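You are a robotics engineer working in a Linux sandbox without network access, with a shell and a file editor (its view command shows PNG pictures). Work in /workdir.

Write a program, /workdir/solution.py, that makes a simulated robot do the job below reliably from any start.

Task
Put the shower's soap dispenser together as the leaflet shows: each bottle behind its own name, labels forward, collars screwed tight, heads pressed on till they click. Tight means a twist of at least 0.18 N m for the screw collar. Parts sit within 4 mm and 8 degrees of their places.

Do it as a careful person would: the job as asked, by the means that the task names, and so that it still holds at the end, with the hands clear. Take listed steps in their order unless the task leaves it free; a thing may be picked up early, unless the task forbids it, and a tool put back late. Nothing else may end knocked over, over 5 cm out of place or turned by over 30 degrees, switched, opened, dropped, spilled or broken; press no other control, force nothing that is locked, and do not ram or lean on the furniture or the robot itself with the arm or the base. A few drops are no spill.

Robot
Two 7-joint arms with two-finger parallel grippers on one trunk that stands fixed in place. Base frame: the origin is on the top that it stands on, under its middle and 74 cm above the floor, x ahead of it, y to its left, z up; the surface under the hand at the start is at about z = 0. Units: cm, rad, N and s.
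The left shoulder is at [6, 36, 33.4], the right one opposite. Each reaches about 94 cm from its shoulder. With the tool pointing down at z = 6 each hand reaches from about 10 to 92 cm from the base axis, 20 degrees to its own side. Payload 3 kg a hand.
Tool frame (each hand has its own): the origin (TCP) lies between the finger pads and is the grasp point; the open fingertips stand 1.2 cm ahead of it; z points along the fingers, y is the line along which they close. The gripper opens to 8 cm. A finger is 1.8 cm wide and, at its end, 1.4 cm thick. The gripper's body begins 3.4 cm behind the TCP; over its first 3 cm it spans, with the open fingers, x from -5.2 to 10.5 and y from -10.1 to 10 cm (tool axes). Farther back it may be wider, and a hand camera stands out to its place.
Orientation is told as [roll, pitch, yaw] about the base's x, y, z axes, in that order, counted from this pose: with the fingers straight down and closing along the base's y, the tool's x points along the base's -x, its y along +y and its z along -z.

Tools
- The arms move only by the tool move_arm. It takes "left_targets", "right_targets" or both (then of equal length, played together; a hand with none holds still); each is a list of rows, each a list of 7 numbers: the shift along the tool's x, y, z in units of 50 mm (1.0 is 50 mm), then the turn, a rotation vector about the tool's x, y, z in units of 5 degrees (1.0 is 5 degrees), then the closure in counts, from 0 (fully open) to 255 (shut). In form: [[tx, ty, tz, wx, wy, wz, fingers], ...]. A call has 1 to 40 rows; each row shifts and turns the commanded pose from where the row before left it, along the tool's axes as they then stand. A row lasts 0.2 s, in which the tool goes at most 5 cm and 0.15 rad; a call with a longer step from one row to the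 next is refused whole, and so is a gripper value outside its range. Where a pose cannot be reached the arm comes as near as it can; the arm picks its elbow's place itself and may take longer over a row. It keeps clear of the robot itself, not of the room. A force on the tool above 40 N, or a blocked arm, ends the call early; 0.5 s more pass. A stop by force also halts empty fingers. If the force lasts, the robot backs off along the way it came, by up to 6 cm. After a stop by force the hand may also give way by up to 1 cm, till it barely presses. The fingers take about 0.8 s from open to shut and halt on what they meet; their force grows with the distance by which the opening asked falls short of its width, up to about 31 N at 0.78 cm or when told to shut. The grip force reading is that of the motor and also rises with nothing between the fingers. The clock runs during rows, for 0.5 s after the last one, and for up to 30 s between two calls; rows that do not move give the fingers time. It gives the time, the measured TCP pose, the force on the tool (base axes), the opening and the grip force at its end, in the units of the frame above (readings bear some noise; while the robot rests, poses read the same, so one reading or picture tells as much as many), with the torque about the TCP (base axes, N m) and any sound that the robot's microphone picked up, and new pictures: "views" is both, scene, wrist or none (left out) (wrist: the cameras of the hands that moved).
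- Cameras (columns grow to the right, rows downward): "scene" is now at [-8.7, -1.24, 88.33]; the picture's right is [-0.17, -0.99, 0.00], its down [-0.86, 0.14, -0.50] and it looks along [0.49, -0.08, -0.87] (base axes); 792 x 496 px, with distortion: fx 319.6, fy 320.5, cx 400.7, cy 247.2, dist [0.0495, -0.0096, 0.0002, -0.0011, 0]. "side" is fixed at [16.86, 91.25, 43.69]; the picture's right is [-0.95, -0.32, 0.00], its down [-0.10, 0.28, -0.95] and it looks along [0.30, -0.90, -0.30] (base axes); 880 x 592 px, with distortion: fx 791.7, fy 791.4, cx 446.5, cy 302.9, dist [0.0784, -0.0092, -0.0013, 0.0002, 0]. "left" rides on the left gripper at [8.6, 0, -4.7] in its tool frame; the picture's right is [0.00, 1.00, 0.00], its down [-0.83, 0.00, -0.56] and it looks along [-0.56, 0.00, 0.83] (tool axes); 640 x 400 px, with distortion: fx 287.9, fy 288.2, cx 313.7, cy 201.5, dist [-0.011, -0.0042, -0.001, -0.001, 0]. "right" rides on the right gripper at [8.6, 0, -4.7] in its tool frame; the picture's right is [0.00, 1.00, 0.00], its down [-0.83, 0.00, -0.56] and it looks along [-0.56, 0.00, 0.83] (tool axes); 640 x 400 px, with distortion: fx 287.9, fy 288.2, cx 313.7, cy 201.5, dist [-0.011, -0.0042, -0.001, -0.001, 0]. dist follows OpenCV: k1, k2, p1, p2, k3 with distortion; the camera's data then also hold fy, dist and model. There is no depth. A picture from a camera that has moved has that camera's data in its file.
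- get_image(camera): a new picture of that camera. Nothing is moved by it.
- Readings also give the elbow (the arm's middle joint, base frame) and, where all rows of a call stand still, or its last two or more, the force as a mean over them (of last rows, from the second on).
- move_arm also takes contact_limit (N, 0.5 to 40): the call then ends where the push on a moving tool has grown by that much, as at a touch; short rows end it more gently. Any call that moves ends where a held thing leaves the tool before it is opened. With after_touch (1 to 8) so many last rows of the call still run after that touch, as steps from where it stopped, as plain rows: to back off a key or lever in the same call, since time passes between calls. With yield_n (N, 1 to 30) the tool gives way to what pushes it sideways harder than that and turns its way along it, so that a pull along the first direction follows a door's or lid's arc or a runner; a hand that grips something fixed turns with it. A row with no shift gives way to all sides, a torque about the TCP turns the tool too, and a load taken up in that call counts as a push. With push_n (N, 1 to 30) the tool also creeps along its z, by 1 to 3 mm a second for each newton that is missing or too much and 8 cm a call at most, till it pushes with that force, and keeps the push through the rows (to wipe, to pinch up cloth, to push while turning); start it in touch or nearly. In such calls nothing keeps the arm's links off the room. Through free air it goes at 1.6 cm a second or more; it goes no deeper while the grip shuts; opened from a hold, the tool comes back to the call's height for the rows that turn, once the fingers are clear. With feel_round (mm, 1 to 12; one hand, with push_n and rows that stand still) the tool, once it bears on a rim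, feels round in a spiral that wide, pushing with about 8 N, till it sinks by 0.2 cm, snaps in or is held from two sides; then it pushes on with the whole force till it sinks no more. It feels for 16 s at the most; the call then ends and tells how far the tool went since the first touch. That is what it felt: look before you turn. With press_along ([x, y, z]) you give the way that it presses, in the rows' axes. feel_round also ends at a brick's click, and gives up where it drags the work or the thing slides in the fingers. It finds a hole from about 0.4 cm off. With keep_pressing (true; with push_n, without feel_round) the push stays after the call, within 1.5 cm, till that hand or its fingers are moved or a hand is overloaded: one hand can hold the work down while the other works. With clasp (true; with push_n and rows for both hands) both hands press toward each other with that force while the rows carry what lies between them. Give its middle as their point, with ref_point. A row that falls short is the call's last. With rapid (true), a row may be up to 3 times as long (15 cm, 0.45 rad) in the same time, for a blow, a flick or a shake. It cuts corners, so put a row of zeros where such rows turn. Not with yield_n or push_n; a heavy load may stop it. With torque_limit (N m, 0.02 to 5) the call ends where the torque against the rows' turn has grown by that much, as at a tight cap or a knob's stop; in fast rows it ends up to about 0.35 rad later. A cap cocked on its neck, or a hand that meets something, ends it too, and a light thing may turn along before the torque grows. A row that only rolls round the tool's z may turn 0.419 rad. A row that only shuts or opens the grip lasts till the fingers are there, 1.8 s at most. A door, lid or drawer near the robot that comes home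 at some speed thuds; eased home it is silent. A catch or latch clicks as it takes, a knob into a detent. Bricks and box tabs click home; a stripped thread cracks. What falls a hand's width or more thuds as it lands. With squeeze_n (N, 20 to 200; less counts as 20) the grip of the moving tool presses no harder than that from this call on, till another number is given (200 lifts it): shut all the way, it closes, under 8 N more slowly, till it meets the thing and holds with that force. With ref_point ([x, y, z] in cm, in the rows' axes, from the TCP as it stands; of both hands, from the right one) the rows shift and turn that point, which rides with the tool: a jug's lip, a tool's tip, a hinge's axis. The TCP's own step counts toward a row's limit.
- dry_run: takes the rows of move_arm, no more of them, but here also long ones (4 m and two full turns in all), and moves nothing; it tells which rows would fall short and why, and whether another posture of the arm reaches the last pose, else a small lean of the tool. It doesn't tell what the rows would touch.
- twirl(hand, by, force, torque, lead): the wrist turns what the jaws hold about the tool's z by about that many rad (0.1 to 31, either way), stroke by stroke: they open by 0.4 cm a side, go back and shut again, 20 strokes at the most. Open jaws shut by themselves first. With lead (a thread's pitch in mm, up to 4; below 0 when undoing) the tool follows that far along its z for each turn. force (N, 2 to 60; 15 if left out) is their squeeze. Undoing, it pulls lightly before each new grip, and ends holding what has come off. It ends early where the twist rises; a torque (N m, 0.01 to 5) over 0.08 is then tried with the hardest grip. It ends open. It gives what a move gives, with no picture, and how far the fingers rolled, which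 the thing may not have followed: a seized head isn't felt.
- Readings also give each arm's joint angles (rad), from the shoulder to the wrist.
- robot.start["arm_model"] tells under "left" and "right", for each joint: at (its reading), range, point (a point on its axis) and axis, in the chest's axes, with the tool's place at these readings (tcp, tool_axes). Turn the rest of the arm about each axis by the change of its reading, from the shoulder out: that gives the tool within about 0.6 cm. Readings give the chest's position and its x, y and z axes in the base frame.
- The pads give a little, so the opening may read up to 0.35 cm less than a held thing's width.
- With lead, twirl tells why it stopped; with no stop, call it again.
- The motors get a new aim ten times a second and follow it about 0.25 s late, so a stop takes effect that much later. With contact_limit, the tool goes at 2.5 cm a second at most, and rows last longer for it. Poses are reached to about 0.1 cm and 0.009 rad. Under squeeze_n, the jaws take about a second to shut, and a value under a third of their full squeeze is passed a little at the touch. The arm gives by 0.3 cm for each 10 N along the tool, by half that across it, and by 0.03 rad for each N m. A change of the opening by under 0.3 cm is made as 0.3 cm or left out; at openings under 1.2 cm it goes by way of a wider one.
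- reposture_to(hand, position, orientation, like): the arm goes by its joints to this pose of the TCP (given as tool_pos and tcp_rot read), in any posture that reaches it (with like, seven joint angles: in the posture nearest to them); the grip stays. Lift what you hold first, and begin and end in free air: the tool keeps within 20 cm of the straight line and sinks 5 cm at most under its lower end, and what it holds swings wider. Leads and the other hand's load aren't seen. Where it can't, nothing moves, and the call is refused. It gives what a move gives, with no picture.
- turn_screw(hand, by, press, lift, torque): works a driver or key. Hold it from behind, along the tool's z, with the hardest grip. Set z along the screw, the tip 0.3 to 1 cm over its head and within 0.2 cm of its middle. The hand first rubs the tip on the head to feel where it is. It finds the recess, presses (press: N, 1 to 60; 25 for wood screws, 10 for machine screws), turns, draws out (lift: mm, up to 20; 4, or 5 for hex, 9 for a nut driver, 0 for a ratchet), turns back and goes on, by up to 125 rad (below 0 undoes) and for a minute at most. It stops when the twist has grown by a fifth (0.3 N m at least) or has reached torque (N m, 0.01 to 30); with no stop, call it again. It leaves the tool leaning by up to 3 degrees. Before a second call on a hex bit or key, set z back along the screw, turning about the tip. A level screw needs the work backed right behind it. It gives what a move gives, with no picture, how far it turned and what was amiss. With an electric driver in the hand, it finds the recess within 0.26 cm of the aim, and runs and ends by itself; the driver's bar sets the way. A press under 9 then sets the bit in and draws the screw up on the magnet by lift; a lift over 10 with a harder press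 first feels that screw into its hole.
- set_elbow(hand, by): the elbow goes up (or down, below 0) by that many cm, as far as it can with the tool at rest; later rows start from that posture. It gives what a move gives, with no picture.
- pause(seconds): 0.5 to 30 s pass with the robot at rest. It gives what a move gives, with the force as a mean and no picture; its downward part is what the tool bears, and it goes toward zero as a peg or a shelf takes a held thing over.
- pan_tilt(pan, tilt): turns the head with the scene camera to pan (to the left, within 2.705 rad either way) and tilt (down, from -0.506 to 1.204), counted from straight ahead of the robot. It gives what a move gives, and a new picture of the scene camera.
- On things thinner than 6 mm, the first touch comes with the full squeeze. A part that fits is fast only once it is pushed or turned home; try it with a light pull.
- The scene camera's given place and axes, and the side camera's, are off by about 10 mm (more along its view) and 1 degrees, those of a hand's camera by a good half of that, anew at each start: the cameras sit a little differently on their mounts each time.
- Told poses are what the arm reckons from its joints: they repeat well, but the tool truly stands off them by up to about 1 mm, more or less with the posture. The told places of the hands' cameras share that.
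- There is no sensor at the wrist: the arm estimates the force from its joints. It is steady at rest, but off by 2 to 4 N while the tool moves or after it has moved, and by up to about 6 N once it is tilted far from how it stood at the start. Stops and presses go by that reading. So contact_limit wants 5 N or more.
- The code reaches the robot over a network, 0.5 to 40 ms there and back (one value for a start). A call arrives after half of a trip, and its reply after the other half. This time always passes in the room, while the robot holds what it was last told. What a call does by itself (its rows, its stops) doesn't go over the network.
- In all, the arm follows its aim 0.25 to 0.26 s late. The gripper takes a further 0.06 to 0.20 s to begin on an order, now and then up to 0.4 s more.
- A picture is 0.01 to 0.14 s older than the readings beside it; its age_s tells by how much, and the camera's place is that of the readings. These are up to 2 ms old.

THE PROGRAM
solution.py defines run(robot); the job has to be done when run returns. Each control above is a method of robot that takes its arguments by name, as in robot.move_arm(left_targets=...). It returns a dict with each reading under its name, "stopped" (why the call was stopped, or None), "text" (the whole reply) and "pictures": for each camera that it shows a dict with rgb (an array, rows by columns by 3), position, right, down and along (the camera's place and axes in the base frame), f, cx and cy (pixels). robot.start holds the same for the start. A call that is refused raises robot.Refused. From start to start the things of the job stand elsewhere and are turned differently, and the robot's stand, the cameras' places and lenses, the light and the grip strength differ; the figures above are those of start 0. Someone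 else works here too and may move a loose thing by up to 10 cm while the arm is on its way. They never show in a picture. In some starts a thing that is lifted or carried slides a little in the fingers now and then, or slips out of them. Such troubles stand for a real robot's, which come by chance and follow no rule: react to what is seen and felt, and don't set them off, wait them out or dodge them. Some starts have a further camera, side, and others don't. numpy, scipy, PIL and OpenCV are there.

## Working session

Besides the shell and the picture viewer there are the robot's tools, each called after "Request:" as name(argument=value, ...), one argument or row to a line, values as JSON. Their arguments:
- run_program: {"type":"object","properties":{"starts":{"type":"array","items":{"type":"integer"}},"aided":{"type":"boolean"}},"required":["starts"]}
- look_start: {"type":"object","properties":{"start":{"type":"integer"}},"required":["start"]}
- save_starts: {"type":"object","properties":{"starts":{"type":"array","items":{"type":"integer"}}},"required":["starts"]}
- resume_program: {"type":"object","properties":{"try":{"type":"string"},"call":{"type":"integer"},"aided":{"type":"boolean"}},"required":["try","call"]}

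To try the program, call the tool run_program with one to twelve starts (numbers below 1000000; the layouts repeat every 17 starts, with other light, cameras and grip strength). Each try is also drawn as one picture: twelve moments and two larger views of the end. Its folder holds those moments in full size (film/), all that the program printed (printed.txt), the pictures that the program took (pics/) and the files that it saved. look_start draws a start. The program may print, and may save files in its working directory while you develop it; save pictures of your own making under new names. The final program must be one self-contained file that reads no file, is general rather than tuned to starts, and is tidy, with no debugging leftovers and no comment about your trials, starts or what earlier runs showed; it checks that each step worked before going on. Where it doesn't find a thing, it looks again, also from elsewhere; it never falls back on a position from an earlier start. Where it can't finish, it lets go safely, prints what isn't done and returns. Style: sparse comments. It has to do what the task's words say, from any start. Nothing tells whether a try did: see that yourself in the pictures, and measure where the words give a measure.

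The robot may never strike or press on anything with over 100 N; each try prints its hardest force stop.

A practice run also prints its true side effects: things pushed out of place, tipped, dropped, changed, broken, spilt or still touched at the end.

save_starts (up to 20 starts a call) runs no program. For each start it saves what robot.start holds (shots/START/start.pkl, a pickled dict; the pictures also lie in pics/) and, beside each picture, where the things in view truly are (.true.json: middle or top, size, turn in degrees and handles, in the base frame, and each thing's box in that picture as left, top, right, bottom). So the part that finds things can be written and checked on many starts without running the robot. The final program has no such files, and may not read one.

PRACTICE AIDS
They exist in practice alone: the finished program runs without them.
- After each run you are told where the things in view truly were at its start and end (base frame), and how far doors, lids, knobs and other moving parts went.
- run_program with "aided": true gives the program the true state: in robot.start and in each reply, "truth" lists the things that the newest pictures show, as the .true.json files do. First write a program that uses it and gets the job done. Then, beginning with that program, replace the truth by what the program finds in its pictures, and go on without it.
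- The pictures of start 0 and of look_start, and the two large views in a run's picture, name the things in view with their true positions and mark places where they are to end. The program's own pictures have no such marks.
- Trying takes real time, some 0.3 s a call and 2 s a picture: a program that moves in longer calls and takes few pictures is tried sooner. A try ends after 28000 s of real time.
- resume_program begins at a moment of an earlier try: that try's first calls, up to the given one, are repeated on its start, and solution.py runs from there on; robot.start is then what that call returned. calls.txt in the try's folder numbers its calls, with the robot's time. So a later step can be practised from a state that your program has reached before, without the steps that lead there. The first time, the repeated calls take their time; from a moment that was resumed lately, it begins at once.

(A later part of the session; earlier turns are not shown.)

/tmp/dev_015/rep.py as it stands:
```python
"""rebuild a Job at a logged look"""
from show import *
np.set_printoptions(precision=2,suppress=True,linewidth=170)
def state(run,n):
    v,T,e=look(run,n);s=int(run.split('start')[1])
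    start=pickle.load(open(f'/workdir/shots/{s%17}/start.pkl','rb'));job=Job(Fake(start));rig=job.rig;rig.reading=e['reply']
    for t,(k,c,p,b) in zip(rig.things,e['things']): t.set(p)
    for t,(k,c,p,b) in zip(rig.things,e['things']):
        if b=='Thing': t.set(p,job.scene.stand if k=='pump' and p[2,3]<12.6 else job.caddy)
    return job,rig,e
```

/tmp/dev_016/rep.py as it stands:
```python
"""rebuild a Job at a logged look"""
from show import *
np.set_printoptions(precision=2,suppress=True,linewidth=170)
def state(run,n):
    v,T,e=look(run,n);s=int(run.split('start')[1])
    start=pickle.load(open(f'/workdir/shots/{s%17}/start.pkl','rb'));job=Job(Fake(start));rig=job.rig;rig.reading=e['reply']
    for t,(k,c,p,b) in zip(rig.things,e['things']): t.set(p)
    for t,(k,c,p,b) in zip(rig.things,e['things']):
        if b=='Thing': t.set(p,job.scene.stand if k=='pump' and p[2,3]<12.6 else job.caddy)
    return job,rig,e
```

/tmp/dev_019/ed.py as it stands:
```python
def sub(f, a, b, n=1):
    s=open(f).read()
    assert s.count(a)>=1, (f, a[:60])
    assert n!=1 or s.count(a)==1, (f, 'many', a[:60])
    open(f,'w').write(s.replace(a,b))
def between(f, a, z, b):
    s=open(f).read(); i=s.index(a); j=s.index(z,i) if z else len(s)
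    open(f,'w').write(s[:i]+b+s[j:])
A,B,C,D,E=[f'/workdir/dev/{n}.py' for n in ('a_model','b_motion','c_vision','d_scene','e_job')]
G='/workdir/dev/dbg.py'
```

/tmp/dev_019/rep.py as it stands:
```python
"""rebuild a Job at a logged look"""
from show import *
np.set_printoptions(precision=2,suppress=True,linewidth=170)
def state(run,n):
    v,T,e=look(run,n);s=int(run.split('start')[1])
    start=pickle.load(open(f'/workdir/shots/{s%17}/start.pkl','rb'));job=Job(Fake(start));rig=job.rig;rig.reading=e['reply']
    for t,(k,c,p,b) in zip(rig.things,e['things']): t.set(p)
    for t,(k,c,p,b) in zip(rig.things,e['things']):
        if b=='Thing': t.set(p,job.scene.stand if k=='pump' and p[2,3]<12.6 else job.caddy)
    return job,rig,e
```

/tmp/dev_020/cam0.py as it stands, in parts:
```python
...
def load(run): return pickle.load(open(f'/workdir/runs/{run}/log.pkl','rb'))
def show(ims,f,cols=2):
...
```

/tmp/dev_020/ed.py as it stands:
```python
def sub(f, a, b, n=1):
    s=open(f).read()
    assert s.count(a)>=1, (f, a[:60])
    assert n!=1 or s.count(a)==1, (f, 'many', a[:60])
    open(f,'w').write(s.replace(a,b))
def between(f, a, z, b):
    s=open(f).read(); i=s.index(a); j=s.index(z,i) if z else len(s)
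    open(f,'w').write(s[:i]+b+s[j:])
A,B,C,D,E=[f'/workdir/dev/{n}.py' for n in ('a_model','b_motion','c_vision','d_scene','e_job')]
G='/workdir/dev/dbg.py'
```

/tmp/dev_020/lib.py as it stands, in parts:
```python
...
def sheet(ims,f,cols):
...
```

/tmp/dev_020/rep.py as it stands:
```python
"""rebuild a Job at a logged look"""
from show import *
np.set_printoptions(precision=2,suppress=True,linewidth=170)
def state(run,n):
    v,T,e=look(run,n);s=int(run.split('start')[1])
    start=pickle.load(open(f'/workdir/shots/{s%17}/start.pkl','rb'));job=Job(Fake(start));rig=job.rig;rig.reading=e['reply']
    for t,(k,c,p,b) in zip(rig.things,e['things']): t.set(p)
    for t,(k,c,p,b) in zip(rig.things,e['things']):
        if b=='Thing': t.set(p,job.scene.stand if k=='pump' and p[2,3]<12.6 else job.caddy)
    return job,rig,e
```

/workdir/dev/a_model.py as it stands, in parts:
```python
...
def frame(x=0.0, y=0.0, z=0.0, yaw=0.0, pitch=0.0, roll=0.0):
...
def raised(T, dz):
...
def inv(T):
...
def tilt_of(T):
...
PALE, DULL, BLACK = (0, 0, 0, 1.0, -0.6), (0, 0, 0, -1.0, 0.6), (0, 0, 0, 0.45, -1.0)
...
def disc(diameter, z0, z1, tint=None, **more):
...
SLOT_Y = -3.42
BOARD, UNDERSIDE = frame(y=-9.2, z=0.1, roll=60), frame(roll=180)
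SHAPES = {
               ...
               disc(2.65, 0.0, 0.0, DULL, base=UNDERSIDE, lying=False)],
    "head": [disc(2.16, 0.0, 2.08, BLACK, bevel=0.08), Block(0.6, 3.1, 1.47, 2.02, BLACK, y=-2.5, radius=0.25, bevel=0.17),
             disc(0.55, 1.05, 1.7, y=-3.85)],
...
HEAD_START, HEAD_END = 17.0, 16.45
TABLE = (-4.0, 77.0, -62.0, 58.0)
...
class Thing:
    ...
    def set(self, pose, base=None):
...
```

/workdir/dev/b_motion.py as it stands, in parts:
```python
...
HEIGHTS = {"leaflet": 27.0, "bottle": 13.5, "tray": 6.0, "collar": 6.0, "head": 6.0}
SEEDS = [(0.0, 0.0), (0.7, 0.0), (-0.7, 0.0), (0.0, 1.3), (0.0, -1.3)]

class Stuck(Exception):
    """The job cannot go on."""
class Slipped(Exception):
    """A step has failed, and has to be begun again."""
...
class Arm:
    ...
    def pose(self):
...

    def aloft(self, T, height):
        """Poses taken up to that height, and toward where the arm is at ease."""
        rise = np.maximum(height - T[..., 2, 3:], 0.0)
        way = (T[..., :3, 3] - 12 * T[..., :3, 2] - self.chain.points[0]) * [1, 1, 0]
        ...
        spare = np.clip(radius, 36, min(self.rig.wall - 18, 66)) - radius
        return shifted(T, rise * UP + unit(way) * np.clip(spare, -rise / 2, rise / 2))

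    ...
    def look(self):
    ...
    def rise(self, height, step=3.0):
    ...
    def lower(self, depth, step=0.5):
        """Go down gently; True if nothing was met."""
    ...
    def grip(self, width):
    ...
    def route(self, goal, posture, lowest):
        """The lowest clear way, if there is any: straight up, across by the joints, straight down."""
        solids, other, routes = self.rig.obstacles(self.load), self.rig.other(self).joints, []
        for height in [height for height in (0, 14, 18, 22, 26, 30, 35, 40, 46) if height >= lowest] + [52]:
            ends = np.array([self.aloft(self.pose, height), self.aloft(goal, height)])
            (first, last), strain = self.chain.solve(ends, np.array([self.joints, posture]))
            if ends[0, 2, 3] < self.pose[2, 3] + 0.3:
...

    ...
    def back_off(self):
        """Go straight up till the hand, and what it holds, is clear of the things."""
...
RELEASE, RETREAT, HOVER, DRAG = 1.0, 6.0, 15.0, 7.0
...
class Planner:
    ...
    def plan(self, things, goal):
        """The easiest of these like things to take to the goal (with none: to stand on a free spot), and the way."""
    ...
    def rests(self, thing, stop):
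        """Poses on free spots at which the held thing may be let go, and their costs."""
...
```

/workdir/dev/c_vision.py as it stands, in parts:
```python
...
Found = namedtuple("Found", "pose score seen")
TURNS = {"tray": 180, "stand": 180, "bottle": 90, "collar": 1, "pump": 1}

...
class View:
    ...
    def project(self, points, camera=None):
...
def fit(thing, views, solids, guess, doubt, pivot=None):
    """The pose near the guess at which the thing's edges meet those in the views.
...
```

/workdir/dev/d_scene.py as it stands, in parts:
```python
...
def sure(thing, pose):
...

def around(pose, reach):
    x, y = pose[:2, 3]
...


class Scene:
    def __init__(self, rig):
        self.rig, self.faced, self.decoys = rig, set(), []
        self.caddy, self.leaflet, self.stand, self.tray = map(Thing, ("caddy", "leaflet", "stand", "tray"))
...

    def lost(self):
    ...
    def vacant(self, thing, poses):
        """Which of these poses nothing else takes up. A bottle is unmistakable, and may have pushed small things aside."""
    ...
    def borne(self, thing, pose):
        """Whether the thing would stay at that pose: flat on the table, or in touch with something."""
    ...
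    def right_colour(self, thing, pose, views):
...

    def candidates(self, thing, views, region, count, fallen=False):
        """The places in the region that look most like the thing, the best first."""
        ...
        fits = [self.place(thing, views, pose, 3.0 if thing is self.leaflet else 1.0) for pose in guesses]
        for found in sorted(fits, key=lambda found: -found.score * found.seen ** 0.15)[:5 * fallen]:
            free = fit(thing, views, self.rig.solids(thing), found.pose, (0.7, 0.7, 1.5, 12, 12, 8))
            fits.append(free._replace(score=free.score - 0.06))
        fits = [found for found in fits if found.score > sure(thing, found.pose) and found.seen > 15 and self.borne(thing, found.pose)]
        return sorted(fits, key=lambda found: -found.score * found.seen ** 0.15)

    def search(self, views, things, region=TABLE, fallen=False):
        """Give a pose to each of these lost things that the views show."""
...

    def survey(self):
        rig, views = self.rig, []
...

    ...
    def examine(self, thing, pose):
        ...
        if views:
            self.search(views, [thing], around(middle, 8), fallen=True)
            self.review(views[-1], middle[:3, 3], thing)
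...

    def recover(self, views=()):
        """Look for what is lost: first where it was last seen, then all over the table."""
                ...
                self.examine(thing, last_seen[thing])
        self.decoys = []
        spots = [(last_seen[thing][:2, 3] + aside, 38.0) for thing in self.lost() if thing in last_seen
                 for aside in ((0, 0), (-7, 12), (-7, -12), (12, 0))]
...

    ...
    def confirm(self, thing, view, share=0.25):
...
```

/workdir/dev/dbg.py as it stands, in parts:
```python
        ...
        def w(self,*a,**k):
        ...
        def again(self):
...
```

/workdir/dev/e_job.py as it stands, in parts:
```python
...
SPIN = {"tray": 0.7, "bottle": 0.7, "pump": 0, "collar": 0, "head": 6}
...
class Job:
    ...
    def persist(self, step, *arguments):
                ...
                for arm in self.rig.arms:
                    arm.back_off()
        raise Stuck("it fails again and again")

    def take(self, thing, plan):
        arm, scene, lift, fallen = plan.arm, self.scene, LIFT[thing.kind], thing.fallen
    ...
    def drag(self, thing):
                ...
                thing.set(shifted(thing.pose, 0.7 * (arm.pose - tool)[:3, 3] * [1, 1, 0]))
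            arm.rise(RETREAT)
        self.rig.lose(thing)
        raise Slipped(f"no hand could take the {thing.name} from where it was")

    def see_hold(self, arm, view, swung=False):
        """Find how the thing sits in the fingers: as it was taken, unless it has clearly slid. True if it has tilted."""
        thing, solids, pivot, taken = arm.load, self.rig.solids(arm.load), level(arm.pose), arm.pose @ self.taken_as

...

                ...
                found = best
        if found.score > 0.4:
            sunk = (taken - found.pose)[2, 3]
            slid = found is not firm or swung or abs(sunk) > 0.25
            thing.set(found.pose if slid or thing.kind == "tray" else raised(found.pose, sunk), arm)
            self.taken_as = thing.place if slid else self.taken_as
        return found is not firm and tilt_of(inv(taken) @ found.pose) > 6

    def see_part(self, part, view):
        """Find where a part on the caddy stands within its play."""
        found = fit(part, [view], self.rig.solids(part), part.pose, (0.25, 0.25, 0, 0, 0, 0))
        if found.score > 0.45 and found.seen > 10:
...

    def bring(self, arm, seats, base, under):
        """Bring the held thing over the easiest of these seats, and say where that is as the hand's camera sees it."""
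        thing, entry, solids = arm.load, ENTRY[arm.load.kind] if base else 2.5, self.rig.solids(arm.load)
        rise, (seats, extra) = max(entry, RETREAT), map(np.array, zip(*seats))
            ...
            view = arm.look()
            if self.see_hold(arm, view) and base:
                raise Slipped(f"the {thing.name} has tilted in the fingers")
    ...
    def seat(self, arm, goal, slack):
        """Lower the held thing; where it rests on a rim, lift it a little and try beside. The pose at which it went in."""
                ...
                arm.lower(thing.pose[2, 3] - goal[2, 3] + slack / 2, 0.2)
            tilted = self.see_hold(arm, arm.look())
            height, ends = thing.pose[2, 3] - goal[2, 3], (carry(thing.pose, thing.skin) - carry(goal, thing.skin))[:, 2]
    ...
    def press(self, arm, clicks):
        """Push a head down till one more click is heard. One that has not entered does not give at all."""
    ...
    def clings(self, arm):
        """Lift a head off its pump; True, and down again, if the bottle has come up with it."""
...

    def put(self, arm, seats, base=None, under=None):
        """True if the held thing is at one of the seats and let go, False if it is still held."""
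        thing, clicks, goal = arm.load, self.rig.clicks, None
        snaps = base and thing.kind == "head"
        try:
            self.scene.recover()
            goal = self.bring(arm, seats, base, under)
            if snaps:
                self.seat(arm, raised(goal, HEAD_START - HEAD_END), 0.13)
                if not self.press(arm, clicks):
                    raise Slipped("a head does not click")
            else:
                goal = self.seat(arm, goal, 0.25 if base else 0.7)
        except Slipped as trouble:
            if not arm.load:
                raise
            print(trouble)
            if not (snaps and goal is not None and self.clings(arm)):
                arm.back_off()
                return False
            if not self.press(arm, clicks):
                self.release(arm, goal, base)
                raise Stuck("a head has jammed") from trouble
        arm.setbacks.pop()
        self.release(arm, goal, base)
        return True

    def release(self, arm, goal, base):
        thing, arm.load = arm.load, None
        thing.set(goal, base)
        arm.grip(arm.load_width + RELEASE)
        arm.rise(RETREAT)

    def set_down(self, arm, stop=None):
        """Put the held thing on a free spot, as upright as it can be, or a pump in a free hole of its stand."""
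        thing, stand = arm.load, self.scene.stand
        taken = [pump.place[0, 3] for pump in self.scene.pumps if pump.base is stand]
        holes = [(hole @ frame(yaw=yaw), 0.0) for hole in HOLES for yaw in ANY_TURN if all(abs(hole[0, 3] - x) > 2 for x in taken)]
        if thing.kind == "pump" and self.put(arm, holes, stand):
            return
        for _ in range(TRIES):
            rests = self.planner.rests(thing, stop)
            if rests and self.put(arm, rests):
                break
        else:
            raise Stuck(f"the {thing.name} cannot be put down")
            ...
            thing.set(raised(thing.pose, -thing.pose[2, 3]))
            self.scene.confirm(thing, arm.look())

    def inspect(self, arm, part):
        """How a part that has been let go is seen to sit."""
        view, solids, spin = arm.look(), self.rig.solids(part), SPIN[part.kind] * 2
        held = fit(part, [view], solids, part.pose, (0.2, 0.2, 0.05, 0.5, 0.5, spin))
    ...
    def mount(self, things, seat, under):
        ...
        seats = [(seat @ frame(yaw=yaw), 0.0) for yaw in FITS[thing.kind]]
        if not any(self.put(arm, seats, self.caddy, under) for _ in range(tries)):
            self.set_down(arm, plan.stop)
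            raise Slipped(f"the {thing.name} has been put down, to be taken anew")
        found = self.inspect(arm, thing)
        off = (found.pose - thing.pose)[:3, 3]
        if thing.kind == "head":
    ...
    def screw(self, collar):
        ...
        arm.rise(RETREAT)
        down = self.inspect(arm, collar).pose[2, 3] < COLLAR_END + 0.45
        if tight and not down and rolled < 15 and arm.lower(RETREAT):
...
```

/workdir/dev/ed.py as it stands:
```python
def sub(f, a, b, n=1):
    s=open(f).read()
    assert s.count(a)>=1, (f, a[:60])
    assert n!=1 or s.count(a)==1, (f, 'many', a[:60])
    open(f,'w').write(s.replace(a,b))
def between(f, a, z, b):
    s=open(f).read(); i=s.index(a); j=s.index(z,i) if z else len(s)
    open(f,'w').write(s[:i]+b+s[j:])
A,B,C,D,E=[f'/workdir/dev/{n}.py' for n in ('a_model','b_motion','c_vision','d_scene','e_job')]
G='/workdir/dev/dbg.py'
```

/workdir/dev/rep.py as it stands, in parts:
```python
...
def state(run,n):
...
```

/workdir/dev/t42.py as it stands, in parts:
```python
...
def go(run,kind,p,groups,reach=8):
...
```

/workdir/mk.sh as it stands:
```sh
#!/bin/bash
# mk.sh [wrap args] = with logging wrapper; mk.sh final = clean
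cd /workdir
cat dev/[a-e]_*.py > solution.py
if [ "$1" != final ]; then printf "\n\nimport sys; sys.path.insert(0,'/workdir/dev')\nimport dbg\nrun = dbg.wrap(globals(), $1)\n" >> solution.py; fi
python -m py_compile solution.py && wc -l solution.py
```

```bash
cd /workdir/dev; cat > e1.py <<'E'
from ed import *
between(A,'    "head": [disc(2.16','    "stand":','''    "head": [disc(2.16, 0.0, 2.11, BLACK, bevel=0.08), disc(0.6, 0.9, 3.45, BLACK, base=SPOUT),
             disc(0.6, -0.1, 0.69, BLACK, base=SPOUT @ frame(z=3.45, roll=55))],
''')
sub(A,"BOARD, UNDERSIDE = frame(y=-9.2, z=0.1, roll=60), frame(roll=180)","BOARD, UNDERSIDE, SPOUT = frame(y=-9.2, z=0.1, roll=60), frame(roll=180), frame(z=1.68, roll=90)")
sub(E,'''    def see_hold(self, arm, view, swung=False):
        """Find how the thing sits in the fingers: as it was taken, unless it has clearly slid. True if it has tilted."""''','''    def see_hold(self, arm, view, swung=False, borne=False):
        """Find how the thing sits in the fingers: as it was taken, unless it has clearly slid. Tells how far it has tilted."""''')
between(E,"        if found.score > 0.4:\n            sunk","    def see_part",'''        sunk = (taken - found.pose)[2, 3]
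        tilt = tilt_of(inv(taken) @ found.pose) * (found is not firm)
        if found.score > 0.4 and not (borne and sunk > 0.1 and tilt < 6):
            slid = found is not firm or swung or abs(sunk) > 0.25
            thing.set(found.pose if slid or thing.kind == "tray" else raised(found.pose, sunk), arm)
            self.taken_as = thing.place if slid else self.taken_as
        return tilt

''')
sub(E,"ENTRY[arm.load.kind] if base else 2.5,","ENTRY[arm.load.kind] if base else 3.5,")
sub(E,"if self.see_hold(arm, view) and base:","if self.see_hold(arm, view) > (6 if base else 20):")
sub(E,"tilted = self.see_hold(arm, arm.look())","tilted = self.see_hold(arm, arm.look(), borne=True) > 6")
sub(E,"""            else:
                goal = self.seat(arm, goal, 0.25 if base else 0.7)
""","""            elif base:
                goal = self.seat(arm, goal, 0.25)
            else:
                arm.lower(thing.pose[2, 3] - goal[2, 3] + 0.35, 0.25)
                goal = raised(goal, (thing.pose - goal)[2, 3])
""")
sub(E,"""                arm.back_off()
                return False
""","""                arm.back_off()
                self.see_hold(arm, arm.look())
                return False
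""")
E
python e1.py; cd ..; awk '/> take head/{n++} n>=3' runs/027_start37/log.txt | sed -E "s/\('pump head', \[(37|44).{28,34}\),? ?//g" | cut -c1-200 | head -48
```

```text
[1061.1 c509] > take head left cost 5.9 at [ 13.2 -18.    0. ] lean 30 tilt 0 rel 30 w 2.15 direct True
[1067.4 c512]     v129 follow head s0.94 n56 moved 0.08/3.1 err 0.05 0.10 0.00 yaw 0.7 tilt 0/0.0
[1071.6 c516]     v130 follow head s0.89 n108 moved 0.02/0.5 err 0.04 0.09 0.00 yaw 1.2 tilt 0/0.0
[1076.4 c520] > put 1
[1079.6 c522]    reposture_to left stopped: stopped (left hand): the held thing left the tool heard: thud [44.55, -6.12, 21.34] [1.1, 2.9, -1.3] 0.0
[1079.6 c522] > lose head [44.5 -6.1 19.6]
[1080.8 c523] PRINT the head has slipped out of the left hand
[1084.2 c526] > search 1 views ['head'][('pump head', [37.1, 2.7, 17.4], -10.0, 0), ('pump head', [44.9, 1.3, 17.6], -6.0, 0), ('pump head', [18.4, -24.3, 0.8], -148.0, 92)]
[1088.6 c528] > search 2 views ['head'][('pump head', [37.1, 2.7, 17.4], -10.0, 0), ('pump head', [44.9, 1.3, 17.6], -6.0, 0), ('pump head', [18.4, -24.3, 0.8], -148.0, 92)]
[1093.8 c530] > search 2 views ['head'][('pump head', [37.1, 2.7, 17.4], -10.0, 0), ('pump head', [44.9, 1.3, 17.6], -6.0, 0), ('pump head', [18.4, -24.3, 0.8], -148.0, 92)]
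[1093.8 c530]   FOUND head centre [ 19.5 -23.2   1.1] tilt 90
[1093.8 c530] > examine head [ 20.2 -24.    1.1] tilt 90
[1128.9 c546] > search 3 views ['head'][('pump head', [37.1, 2.7, 17.4], -10.0, 0), ('pump head', [44.9, 1.3, 17.6], -6.0, 0), ('pump head', [18.4, -24.3, 0.8], -148.0, 92)]
[1128.9 c546]   FOUND head centre [ 19.5 -23.3   1.1] tilt 90
[1128.9 c546] > drag head [ 20.2 -24.    1.1]
[1149.6 c552]    move_arm left stopped:  row 11 (left hand): TOUCH heard: None [19.76, -23.23, 3.45] [-0.6, -1.0, -1.4] 0.0
[1155.9 c553]   OFF left [2.04 0.29] [ 26.5 -21.4   3.4] [ 1.061  0.702  0.162  2.002  0.405  0.367 -1.55 ]
[1156.9 c554] > lose head [ 24.7 -23.    1.1]
[1156.9 c554] PRINT no hand could take the head from where it was
[1156.9 c554] > examine head [ 24.7 -23.    1.1] tilt 90
[1178.1 c566] > search 3 views ['head'][('pump head', [37.1, 2.7, 17.4], -10.0, 0), ('pump head', [44.9, 1.3, 17.6], -6.0, 0), ('pump head', [24.4, -20.6, 0.8], -125.0, 92)]
[1189.0 c570] > search 1 views ['head'][('pump head', [37.1, 2.7, 17.4], -10.0, 0), ('pump head', [44.9, 1.3, 17.6], -6.0, 0), ('pump head', [24.4, -20.6, 0.8], -125.0, 92)]
[1189.0 c570]   FOUND head centre [ 23.5 -21.6   1.1] tilt 90
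[1189.0 c570] > examine head [ 24.2 -22.4   1.1] tilt 90
[1202.4 c578] > search 3 views ['head'][('pump head', [37.1, 2.7, 17.4], -10.0, 0), ('pump head', [44.9, 1.3, 17.6], -6.0, 0), ('pump head', [24.4, -20.6, 0.8], -125.0, 92)]
[1210.9 c581] > search 2 views ['head'][('pump head', [37.1, 2.7, 17.4], -10.0, 0), ('pump head', [44.9, 1.3, 17.6], -6.0, 0), ('pump head', [24.4, -20.6, 0.8], -125.0, 92)]
[1224.8 c586] > search 2 views ['head'][('pump head', [37.1, 2.7, 17.4], -10.0, 0), ('pump head', [44.9, 1.3, 17.6], -6.0, 0), ('pump head', [24.4, -20.6, 0.8], -125.0, 92)]
[1231.7 c590] > search 2 views ['head'][('pump head', [37.1, 2.7, 17.4], -10.0, 0), ('pump head', [44.9, 1.3, 17.6], -6.0, 0), ('pump head', [24.4, -20.6, 0.8], -125.0, 92)]
[1231.7 c590]   FOUND head centre [47.7 -6.7  3.6] tilt 0
[1231.7 c590] > examine head [47.7 -6.7  3.6] tilt 0
[1248.0 c598] > search 3 views ['head'][('pump head', [37.1, 2.7, 17.4], -10.0, 0), ('pump head', [44.9, 1.3, 17.6], -6.0, 0), ('pump head', [24.4, -20.6, 0.8], -125.0, 92)]
[1255.8 c601] > search 2 views ['head'][('pump head', [37.1, 2.7, 17.4], -10.0, 0), ('pump head', [44.9, 1.3, 17.6], -6.0, 0), ('pump head', [24.4, -20.6, 0.8], -125.0, 92)]
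[1260.2 c603] > search 2 views ['head'][('pump head', [37.1, 2.7, 17.4], -10.0, 0), ('pump head', [44.9, 1.3, 17.6], -6.0, 0), ('pump head', [24.4, -20.6, 0.8], -125.0, 92)]
[1265.8 c605] > search 2 views ['head'][('pump head', [37.1, 2.7, 17.4], -10.0, 0), ('pump head', [44.9, 1.3, 17.6], -6.0, 0), ('pump head', [24.4, -20.6, 0.8], -125.0, 92)]
[1271.8 c607] > search 2 views ['head'][('pump head', [37.1, 2.7, 17.4], -10.0, 0), ('pump head', [44.9, 1.3, 17.6], -6.0, 0), ('pump head', [24.4, -20.6, 0.8], -125.0, 92)]
[1278.7 c610] > search 2 views ['head'][('pump head', [37.1, 2.7, 17.4], -10.0, 0), ('pump head', [44.9, 1.3, 17.6], -6.0, 0), ('pump head', [24.4, -20.6, 0.8], -125.0, 92)]
[1288.6 c613] > search 2 views ['head'][('pump head', [37.1, 2.7, 17.4], -10.0, 0), ('pump head', [44.9, 1.3, 17.6], -6.0, 0), ('pump head', [24.4, -20.6, 0.8], -125.0, 92)]
[1297.6 c616] > search 2 views ['head'][('pump head', [37.1, 2.7, 17.4], -10.0, 0), ('pump head', [44.9, 1.3, 17.6], -6.0, 0), ('pump head', [24.4, -20.6, 0.8], -125.0, 92)]
[1303.7 c618] > search 2 views ['head'][('pump head', [37.1, 2.7, 17.4], -10.0, 0), ('pump head', [44.9, 1.3, 17.6], -6.0, 0), ('pump head', [24.4, -20.6, 0.8], -125.0, 92)]
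[1312.0 c621] > search 2 views ['head'][('pump head', [37.1, 2.7, 17.4], -10.0, 0), ('pump head', [44.9, 1.3, 17.6], -6.0, 0), ('pump head', [24.4, -20.6, 0.8], -125.0, 92)]
[1318.1 c623] > search 2 views ['head'][('pump head', [37.1, 2.7, 17.4], -10.0, 0), ('pump head', [44.9, 1.3, 17.6], -6.0, 0), ('pump head', [24.4, -20.6, 0.8], -125.0, 92)]
[1322.8 c625] > search 2 views ['head'][('pump head', [37.1, 2.7, 17.4], -10.0, 0), ('pump head', [44.9, 1.3, 17.6], -6.0, 0), ('pump head', [24.4, -20.6, 0.8], -125.0, 92)]
[1328.9 c627] > search 2 views ['head'][('pump head', [37.1, 2.7, 17.4], -10.0, 0), ('pump head', [44.9, 1.3, 17.6], -6.0, 0), ('pump head', [24.4, -20.6, 0.8], -125.0, 92)]
[1333.9 c629] > search 2 views ['head'][('pump head', [37.1, 2.7, 17.4], -10.0, 0), ('pump head', [44.9, 1.3, 17.6], -6.0, 0), ('pump head', [24.4, -20.6, 0.8], -125.0, 92)]
[1333.9 c629] PRINT Not done: putting the head in its place, and what comes after it; the head is nowhere to be seen
[1345.3 c633] cpu 170
```

```bash
cd /workdir/dev; cat > t56.py <<'E'
from t42 import *
run='027_start37';L=pickle.load(open(f'/workdir/runs/{run}/log.pkl','rb'));LOGS[run]=L
ns=[i for i,e in enumerate(L) if 554<e['call']<579];print(ns)
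sc,th,V,c=go(run,'head',(24,-22),[(n,) for n in ns]+[tuple(ns[:3]),tuple(ns[-3:])])
ims=[]
for n in ns:
    v=look(run,n)[0];u,w=v.project(np.array([[24.,-21.3,1.]]))[0].astype(int)
    ims.append(cv2.resize(np.pad(v.lens['rgb'],((70,70),(70,70),(0,0)))[w:w+140,u:u+140,::-1],(280,280),interpolation=cv2.INTER_CUBIC))
sheet(ims,'/workdir/v/a.png',4)
E
python t56.py | sed 's/np.float64//g'
```

```text
[137, 138, 139, 140, 141, 142, 143]
027_start37 (137,) 2s [([23.5, -21.5, 1.1], 90, 134, (0.76), 60), ([23.5, -21.5, 1.0], 91, 134, (0.71), 60)]
027_start37 (138,) 2s [([23.4, -21.5, 1.1], 90, 134, (0.74), 64), ([23.4, -21.5, 1.1], 91, 134, (0.67), 64), ([23.6, -21.3, 0.0], 0, 0, (0.64), 55)]
027_start37 (139,) 1s [([23.5, -21.6, 1.1], 90, 135, (0.66), 65), ([23.4, -21.6, 1.0], 93, 136, (0.64), 65), ([23.7, -21.3, 1.0], 3, 168, (0.64), 57)]
027_start37 (140,) 1s [([23.5, -21.5, 1.1], 90, 133, (0.75), 38), ([23.5, -21.5, 1.0], 91, 134, (0.69), 38)]
027_start37 (141,) 2s [([23.4, -21.5, 1.1], 90, 133, (0.72), 59), ([23.5, -21.5, 1.0], 92, 133, (0.67), 59)]
027_start37 (142,) 2s [([23.4, -21.5, 1.1], 90, 134, (0.71), 63), ([23.4, -21.5, 1.1], 90, 134, (0.65), 63), ([23.6, -21.3, 0.0], 0, 0, (0.66), 55)]
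027_start37 (143,) 2s [([23.5, -21.6, 1.1], 90, 134, (0.65), 65), ([23.4, -21.6, 1.0], 93, 135, (0.63), 65)]
027_start37 (137, 138, 139) 4s [([23.4, -21.5, 1.1], 90, 134, (0.71), 188), ([23.4, -21.5, 1.1], 91, 134, (0.66), 190)]
027_start37 (141, 142, 143) 4s [([23.4, -21.5, 1.1], 90, 134, (0.68), 187), ([23.5, -21.5, 1.1], 91, 134, (0.63), 187)]
```

View /workdir/v/a.png

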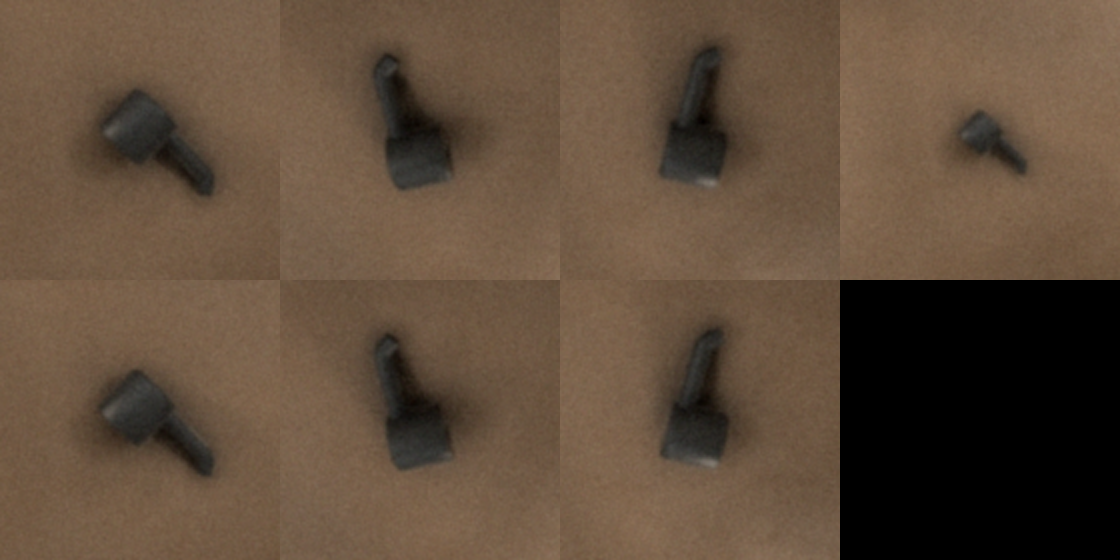

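```bash
cd /workdir/dev; cat > e1.py <<'E'
from ed import *
sub(D,"self.rig, self.faced, self.decoys = rig, set(), []","self.rig, self.faced, self.decoys, self.doubts = rig, set(), [], []")
sub(D,"def candidates(self, thing, views, region, count, fallen=False):","def candidates(self, thing, views, region, count, fallen=False, grace=0.0):")
sub(D,"""        fits = [found for found in fits if found.score > sure(thing, found.pose) and found.seen > 15 and self.borne(thing, found.pose)]
        return sorted(fits, key=lambda found: -found.score * found.seen ** 0.15)
""","""        fits = [found for found in fits if found.score + grace > sure(thing, found.pose) and found.seen > 15]
        return sorted((found for found in fits if self.borne(thing, found.pose)), key=merit, reverse=True)
""")
sub(D,"for found in sorted(fits, key=lambda found: -found.score * found.seen ** 0.15)[:5 * fallen]:","for found in sorted(fits, key=merit, reverse=True)[:5 * fallen]:")
sub(D,"def around(pose, reach):","def merit(found):\n    return found.score * found.seen ** 0.15\n\n\ndef around(pose, reach):")
between(D,"    def search(self, views","    def survey",'''    def search(self, views, things, region=TABLE, fallen=False, grace=0.0):
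        """Give a pose to each of these lost things that the views show. What scores within the grace is noted as a doubt."""
        for name in dict.fromkeys(thing.name for thing in things if fallen or thing.kind != "pump"):
            like = [thing for thing in things if thing.name == name]
            for found in self.candidates(like[0], views, region, 3 if fallen else 4 + 2 * len(like), fallen, grace):
                if like and self.vacant(like[0], [found.pose])[0] and self.right_colour(like[0], found.pose, views):
                    self.faced.discard(like[0])
                    if found.score > sure(like[0], found.pose):
                        like.pop(0).set(found.pose)
                    else:
                        self.doubts.append((like[0], found))

''')
sub(D,"self.search(views, [thing], around(middle, 8), fallen=True)","self.search(views, [thing], around(middle, 8), fallen=True, grace=0.12)")
sub(D,"""        self.decoys = []
        if self.lost() == [self.leaflet]:""","""        for thing, found in sorted(self.doubts, key=lambda doubt: -merit(doubt[1])):
            if thing.pose is None:
                thing.set(found.pose)
        self.decoys, self.doubts = [], []
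        if self.lost() == [self.leaflet]:""")
E
python e1.py; cd ..; awk '/> take blue/{n++} n==1' runs/027_start43/log.txt | cut -c1-170 | head -30; grep -B6 -A5 "no clear way" runs/027_start49/log.txt | cut -c1-170
```

```text
[ 366.6 c202] > take blue bottle right cost 2.7 at [47.9 22.5  0. ] lean 0 tilt 0 rel 0 w 5.0 direct True
[ 371.5 c207]     v54 follow blue bottle s0.92 n165 moved 0.14/1.1 err 0.08 0.00 0.00 yaw -0.7 tilt 0/0.0
[ 375.1 c211]     v55 follow blue bottle s0.86 n216 moved 0.03/0.8 err 0.05 0.00 0.00 yaw 0.1 tilt 0/0.0
[ 380.8 c215] > put 1
[ 389.6 c219]     v56 turned blue bottle s0.85 n205 moved 0.13/0.1 err 0.19 0.04 0.03 yaw -0.0 tilt 1/0.2
[ 391.6 c221]     v57 turned blue bottle s0.85 n204 moved 0.14/0.1 err 0.22 -0.03 -0.04 yaw -0.0 tilt 0/0.3
[ 393.4 c223]     v58 turned blue bottle s0.84 n204 moved 0.13/0.1 err 0.15 -0.04 -0.02 yaw -0.0 tilt 0/0.3
[ 398.1 c226]   lowered blue bottle z 1.00 short 0.13 F [3.4, -1.0, 3.8]
[ 399.0 c227]     v59 turned blue bottle s0.80 n129 moved 0.12/0.0 err 0.24 0.00 -0.03 yaw 0.1 tilt 1/0.4
[ 399.0 c227] > release tcp z 10.63 over seat 0.00 tilt 0 floor 1.0
[ 402.0 c230]     v60 inspect blue bottle s0.04 n145 moved 0.01/0.0 err 0.25 0.45 -5.90 yaw 0.1 tilt 0/0.0
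[ 402.0 c230]     v60 inspect blue bottle s0.18 n145 moved 0.18/1.5 err 0.21 0.30 -5.85 yaw 0.1 tilt 0/1.5
[ 402.0 c230] > lose blue bottle [63.   5.4  1. ]
[ 402.0 c230] PRINT the blue bottle does not sit in its place
[ 402.0 c230] > examine blue bottle [63.   5.4  1. ] tilt 0
[ 417.9 c241] > search 3 views ['blue bottle'][('blue dispenser bottle', [64.6, 15.2, 3.9], -7.0, 111)]
[ 424.6 c243] > search 1 views ['blue bottle'][('blue dispenser bottle', [64.6, 15.2, 3.9], -7.0, 111)]
[ 424.6 c243]   FOUND blue bottle centre [64.6 14.3  4. ] tilt 110
[ 424.6 c243] > examine blue bottle [64.   9.5  5.8] tilt 110
[ 439.9 c249] > search 3 views ['blue bottle'][('blue dispenser bottle', [64.6, 15.2, 3.9], -7.0, 111)]
[ 439.9 c249]   FOUND blue bottle centre [64.6 14.4  4.2] tilt 111
[ 439.9 c249]   FACE blue bottle False looks 0 err -0.56 -5.63 6.71 yaw 0.4 tilt 111/111.0
[ 438.3 c237]     v57 turned orange bottle s0.76 n176 moved 0.20/0.1 err -0.16 -0.07 -0.09 yaw -0.2 tilt 0/0.3
[ 438.3 c237] > release tcp z 9.63 over seat -0.00 tilt 0 floor -0.0
[ 441.2 c240]     v58 follow orange bottle s0.87 n160 moved 0.05/0.3 err -0.09 -0.15 0.00 yaw -0.3 tilt 0/0.0
[ 441.2 c240] PRINT the orange bottle has been put down, to be taken anew
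[ 441.2 c240] > take orange bottle right cost 2.5 at [ 58.  -20.9   0. ] lean 0 tilt 0 rel -0 w 5.0 direct True
[ 441.2 c240] > sidestep left [ 58.1 -20.9  15.6] 1.0
[ 441.2 c240] PRINT no clear way for the left arm
[ 441.2 c240] > take orange bottle right cost 3.0 at [ 58.  -20.9   0. ] lean 0 tilt 0 rel -0 w 5.0 direct True
[ 441.2 c240] > sidestep left [ 58.1 -20.9  15.6] 1.0
[ 441.2 c240] PRINT no clear way for the left arm
[ 441.2 c240] > take orange bottle right cost 3.1 at [ 58.  -20.9   0. ] lean 0 tilt 0 rel 0 w 5.0 direct True
[ 441.2 c240] > sidestep left [ 58.1 -20.9  15.6] 1.0
[ 441.2 c240] PRINT no clear way for the left arm
[ 441.2 c240] > take orange bottle right cost 4.7 at [ 58.  -20.9   0. ] lean 15 tilt 0 rel 15 w 5.0 direct True
[ 441.2 c240] > sidestep left [ 58.1 -20.9  15.6] 1.0
[ 441.2 c240] PRINT no clear way for the left arm
[ 441.2 c240] > take orange bottle left cost 4.7 at [ 58.  -20.9   0. ] lean 15 tilt 0 rel 15 w 5.0 direct True
[ 454.8 c245]     v59 follow orange bottle s0.96 n144 moved 0.06/0.1 err -0.10 -0.09 0.00 yaw -0.2 tilt 0/0.0
[ 458.4 c249]     v60 follow orange bottle s0.95 n195 moved 0.03/0.2 err -0.07 -0.07 0.00 yaw -0.0 tilt 0/0.0
[ 464.1 c253] > put 1
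[ 471.4 c257]     v61 turned orange bottle s0.85 n187 moved 0.10/0.0 err 0.03 -0.05 -0.11 yaw 0.2 tilt 0/0.1
```

```bash
cd /workdir/dev; python - <<'E'
from rep import *
run='027_start43'
for n in (58,59,60,61):
    v,T,e=look(run,n);r=e['reply'];print(n,e['call'],r['time_s'],r['right_tool_pos'],r['right_tcp_rot'],r['right_width'],r['right_grip_force'],r['right_contact_force'],r.get('heard'),[(t['centre'],t['yaw'],t['tilt']) for t in r['truth'] if 'blue' in t['name']])
sheet([look(run,n)[0].lens['rgb'][...,::-1] for n in (59,60)],'/workdir/v/a.png',2)
E
sed -n '226,233p' ../runs/027_start43/calls.txt
```

```text
58 223 393.4 [62.89, 5.37, 15.02] [-0.005, 0.007, -0.103] 4.99 31.2 [1.2, -1.0, -0.3] None [([62.9, 5.4, 11.5], -6.0, 0)]
59 227 399.0 [62.89, 5.38, 10.63] [0.0, -0.003, -0.101] 4.99 31.1 [3.2, -1.5, 3.5] None [([62.9, 5.4, 7.1], -6.0, 1)]
60 230 402.0 [62.82, 5.42, 16.55] [0.007, 0.003, -0.099] 6.0 0.0 [1.2, -1.2, -0.6] None [([62.8, 4.9, 13.0], -6.0, 0)]
61 237 407.5 [55.22, 5.43, 20.37] [0.002, 0.0, 0.005] 8.0 0.0 [0.5, -0.3, 1.2] None [([64.6, 15.2, 3.9], -7.0, 111)]
226 398.1 s move_arm
227 399.0 s move_arm
228 400.0 s move_arm
229 401.1 s move_arm
230 402.0 s move_arm
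231 402.9 s move_arm
232 404.0 s move_arm
233 404.1 s dry_run
```

View /workdir/v/a.png

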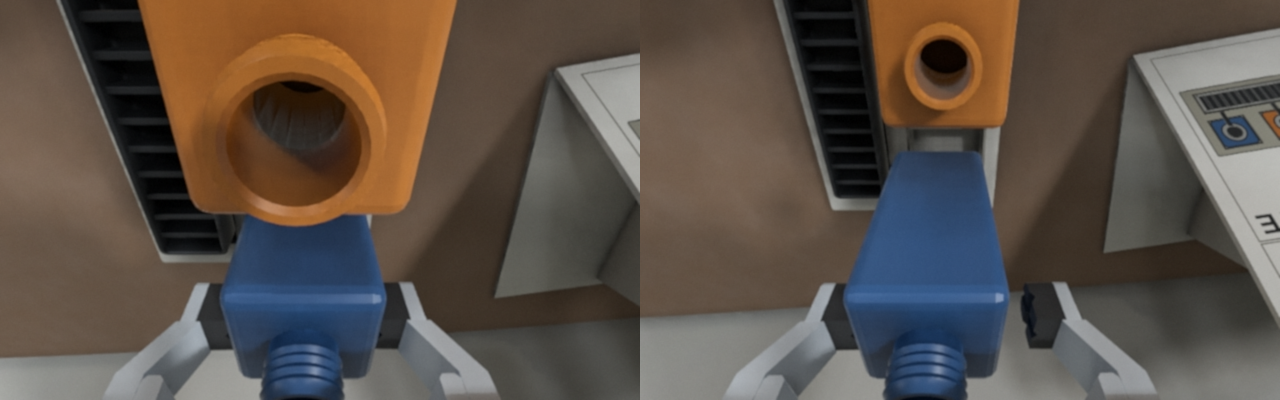

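```bash
cd /workdir/dev; cat > e1.py <<'E'
from ed import *
sub(B,"def aloft(self, T, height):","def aloft(self, T, height, slope=0.5):")
sub(B,"np.clip(spare, -rise / 2, rise / 2))","np.clip(spare, -slope * rise, slope * rise))")
sub(B,"""        for height in [height for height in (0, 14, 18, 22, 26, 30, 35, 40, 46) if height >= lowest] + [52]:
            ends = np.array([self.aloft(self.pose, height), self.aloft(goal, height)])
""","""        for slope, height in product((0.5, 1.5), [height for height in CRUISES if height >= min(lowest, CRUISES[-1])]):
            ends = np.array([self.aloft(self.pose, height, slope), self.aloft(goal, height, slope)])
""")
sub(B,"SEEDS = [","CRUISES = (0, 14, 18, 22, 26, 30, 35, 40, 46, 52)\nSEEDS = [")
between(E,"    def put(self, arm","    def set_down",'''    def put(self, arm, seats, base=None, under=None):
        """Let go of the held thing at one of the seats. Gives a view of it there, or None if it is still held."""
        thing, clicks, goal = arm.load, self.rig.clicks, None
        snaps = base and thing.kind == "head"
        try:
            self.scene.recover()
            goal = self.bring(arm, seats, base, under)
            if snaps:
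                self.seat(arm, raised(goal, HEAD_START - HEAD_END), 0.13)
                if not self.press(arm, clicks):
                    raise Slipped("a head does not click")
            elif base:
                goal = self.seat(arm, goal, 0.25)
            else:
                arm.lower(thing.pose[2, 3] - goal[2, 3] + 0.35, 0.25)
                goal = raised(goal, (thing.pose - goal)[2, 3])
        except Slipped as trouble:
            if not arm.load:
                raise
            print(trouble)
            if not (snaps and goal is not None and self.clings(arm)):
                arm.back_off()
                self.see_hold(arm, arm.look())
                return None
            if not self.press(arm, clicks):
                self.release(arm, goal, base)
                raise Stuck("a head has jammed") from trouble
        arm.setbacks.pop()
        return self.release(arm, goal, base)

    def release(self, arm, goal, base):
        """Let go, come up and look. A thing that has come up on a finger is gripped again."""
        thing, hold, arm.load = arm.load, arm.load.place, None
        thing.set(goal, base)
        arm.grip(arm.load_width + RELEASE)
        arm.rise(RETREAT)
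        view, solids = arm.look(), self.rig.solids(thing)
        down, up = (fit(thing, [view], solids, pose, (0.6, 0.6, 0.3, 1, 1, 1)) for pose in (goal, arm.pose @ hold))
        if up.score > max(down.score + 0.25, 0.55):
            arm.grip(0.0)
            if abs(arm.width - arm.load_width) < 0.3:
                arm.load, thing.base, thing.place = thing, arm, hold
                return None
            arm.grip(arm.load_width + RELEASE)
        return view

''')
sub(E,"""            rests = self.planner.rests(thing, stop)
            if rests and self.put(arm, rests):
                break""","""            rests = self.planner.rests(thing, stop)
            view = rests and self.put(arm, rests)
            if view:
                break""")
sub(E,"self.scene.confirm(thing, arm.look())\n\n    def inspect(self, arm, part):","self.scene.confirm(thing, view)\n\n    def inspect(self, part, view):")
sub(E,"view, solids, spin = arm.look(), self.rig.solids(part), SPIN[part.kind] * 2","solids, spin = self.rig.solids(part), SPIN[part.kind] * 2")
sub(E,"""        if not any(self.put(arm, seats, self.caddy, under) for _ in range(tries)):
            self.set_down(arm, plan.stop)
            raise Slipped(f"the {thing.name} has been put down, to be taken anew")
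        found = self.inspect(arm, thing)
""","""        for _ in range(tries):
            view = self.put(arm, seats, self.caddy, under)
            if view:
                break
        else:
            self.set_down(arm, plan.stop)
            raise Slipped(f"the {thing.name} has been put down, to be taken anew")
        found = self.inspect(thing, view)
""")
sub(E,"            arm.rise(RETREAT)\n            self.inspect(arm, head)\n","            arm.rise(RETREAT)\n")
sub(E,"down = self.inspect(arm, collar).pose","down = self.inspect(collar, arm.look()).pose")
E
python e1.py; cat > t56.py <<'E'
from rep import *
import time
job,rig,e=state('027_start49',58);a=rig.arms[0];print(rig.wall,a.joints,rig.arms[1].joints)
t0=time.time();w=a.route(a.home,a.home_posture,0);print(w and (w[0],w[1][:,:3,3]),time.time()-t0)
v,T,e=look('027_start43',60);job,rig,e=state('027_start43',60);b=job.scene.bottles['blue']
for p in (b.pose,raised(b.pose,5.92)): print(fit(b,[v],rig.solids(b),p,(0.6, 0.6, 0.3, 1, 1, 1))[1:])
E
python t56.py; grep -B5 -A4 "no clear way" ../runs/027_start43/log.txt | cut -c1-170
```

```text
73.25 [ 0.98  0.9  -0.07  1.21 -0.54  1.04 -1.42] [-1.18 -0.08 -0.13  1.85 -0.01  1.36  0.01]
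(46, array([[45.21, -4.49, 46.  ],
       [20.  , 88.  , 46.  ]])) 0.5525970458984375
(np.float64(0.17498361947538993), 146)
(np.float64(0.8757121682979547), 209)
[ 578.6 c329]     v88 turned blue bottle s0.88 n176 moved 0.09/0.0 err -0.18 -0.05 -0.02 yaw -0.4 tilt 0/0.1
[ 578.6 c329] > release tcp z 9.54 over seat -0.08 tilt 0 floor 0.0
[ 581.5 c332]     v89 follow blue bottle s0.88 n100 moved 0.21/0.4 err -0.11 -0.00 0.00 yaw -0.4 tilt 0/0.0
[ 581.5 c332] PRINT the blue bottle has been put down, to be taken anew
[ 581.5 c332] > sidestep right [22.1 18.  15.5] 1.0
[ 581.5 c332] PRINT no clear way for the right arm
[ 581.5 c332] > sidestep right [22.1 18.  15.5] 1.0
[ 581.5 c332] PRINT no clear way for the right arm
[ 600.2 c339]     v90 follow blue bottle s0.98 n110 moved 0.14/0.3 err -0.01 0.09 0.00 yaw -0.0 tilt 0/0.0
[ 604.0 c341]     v91 follow blue bottle s0.93 n111 moved 0.13/0.5 err -0.10 -0.01 0.00 yaw -0.5 tilt 0/0.0
[ 604.0 c341]   FACE blue bottle True looks 2 err -0.10 -0.01 0.00 yaw -0.5 tilt 0/0.0
[ 604.0 c341] > take blue bottle right cost 2.7 at [22.2 18.1  0. ] lean 0 tilt 0 rel 0 w 5.0 direct True
```

```bash
cd /workdir; ./mk.sh
```

```text
1774 solution.py
```

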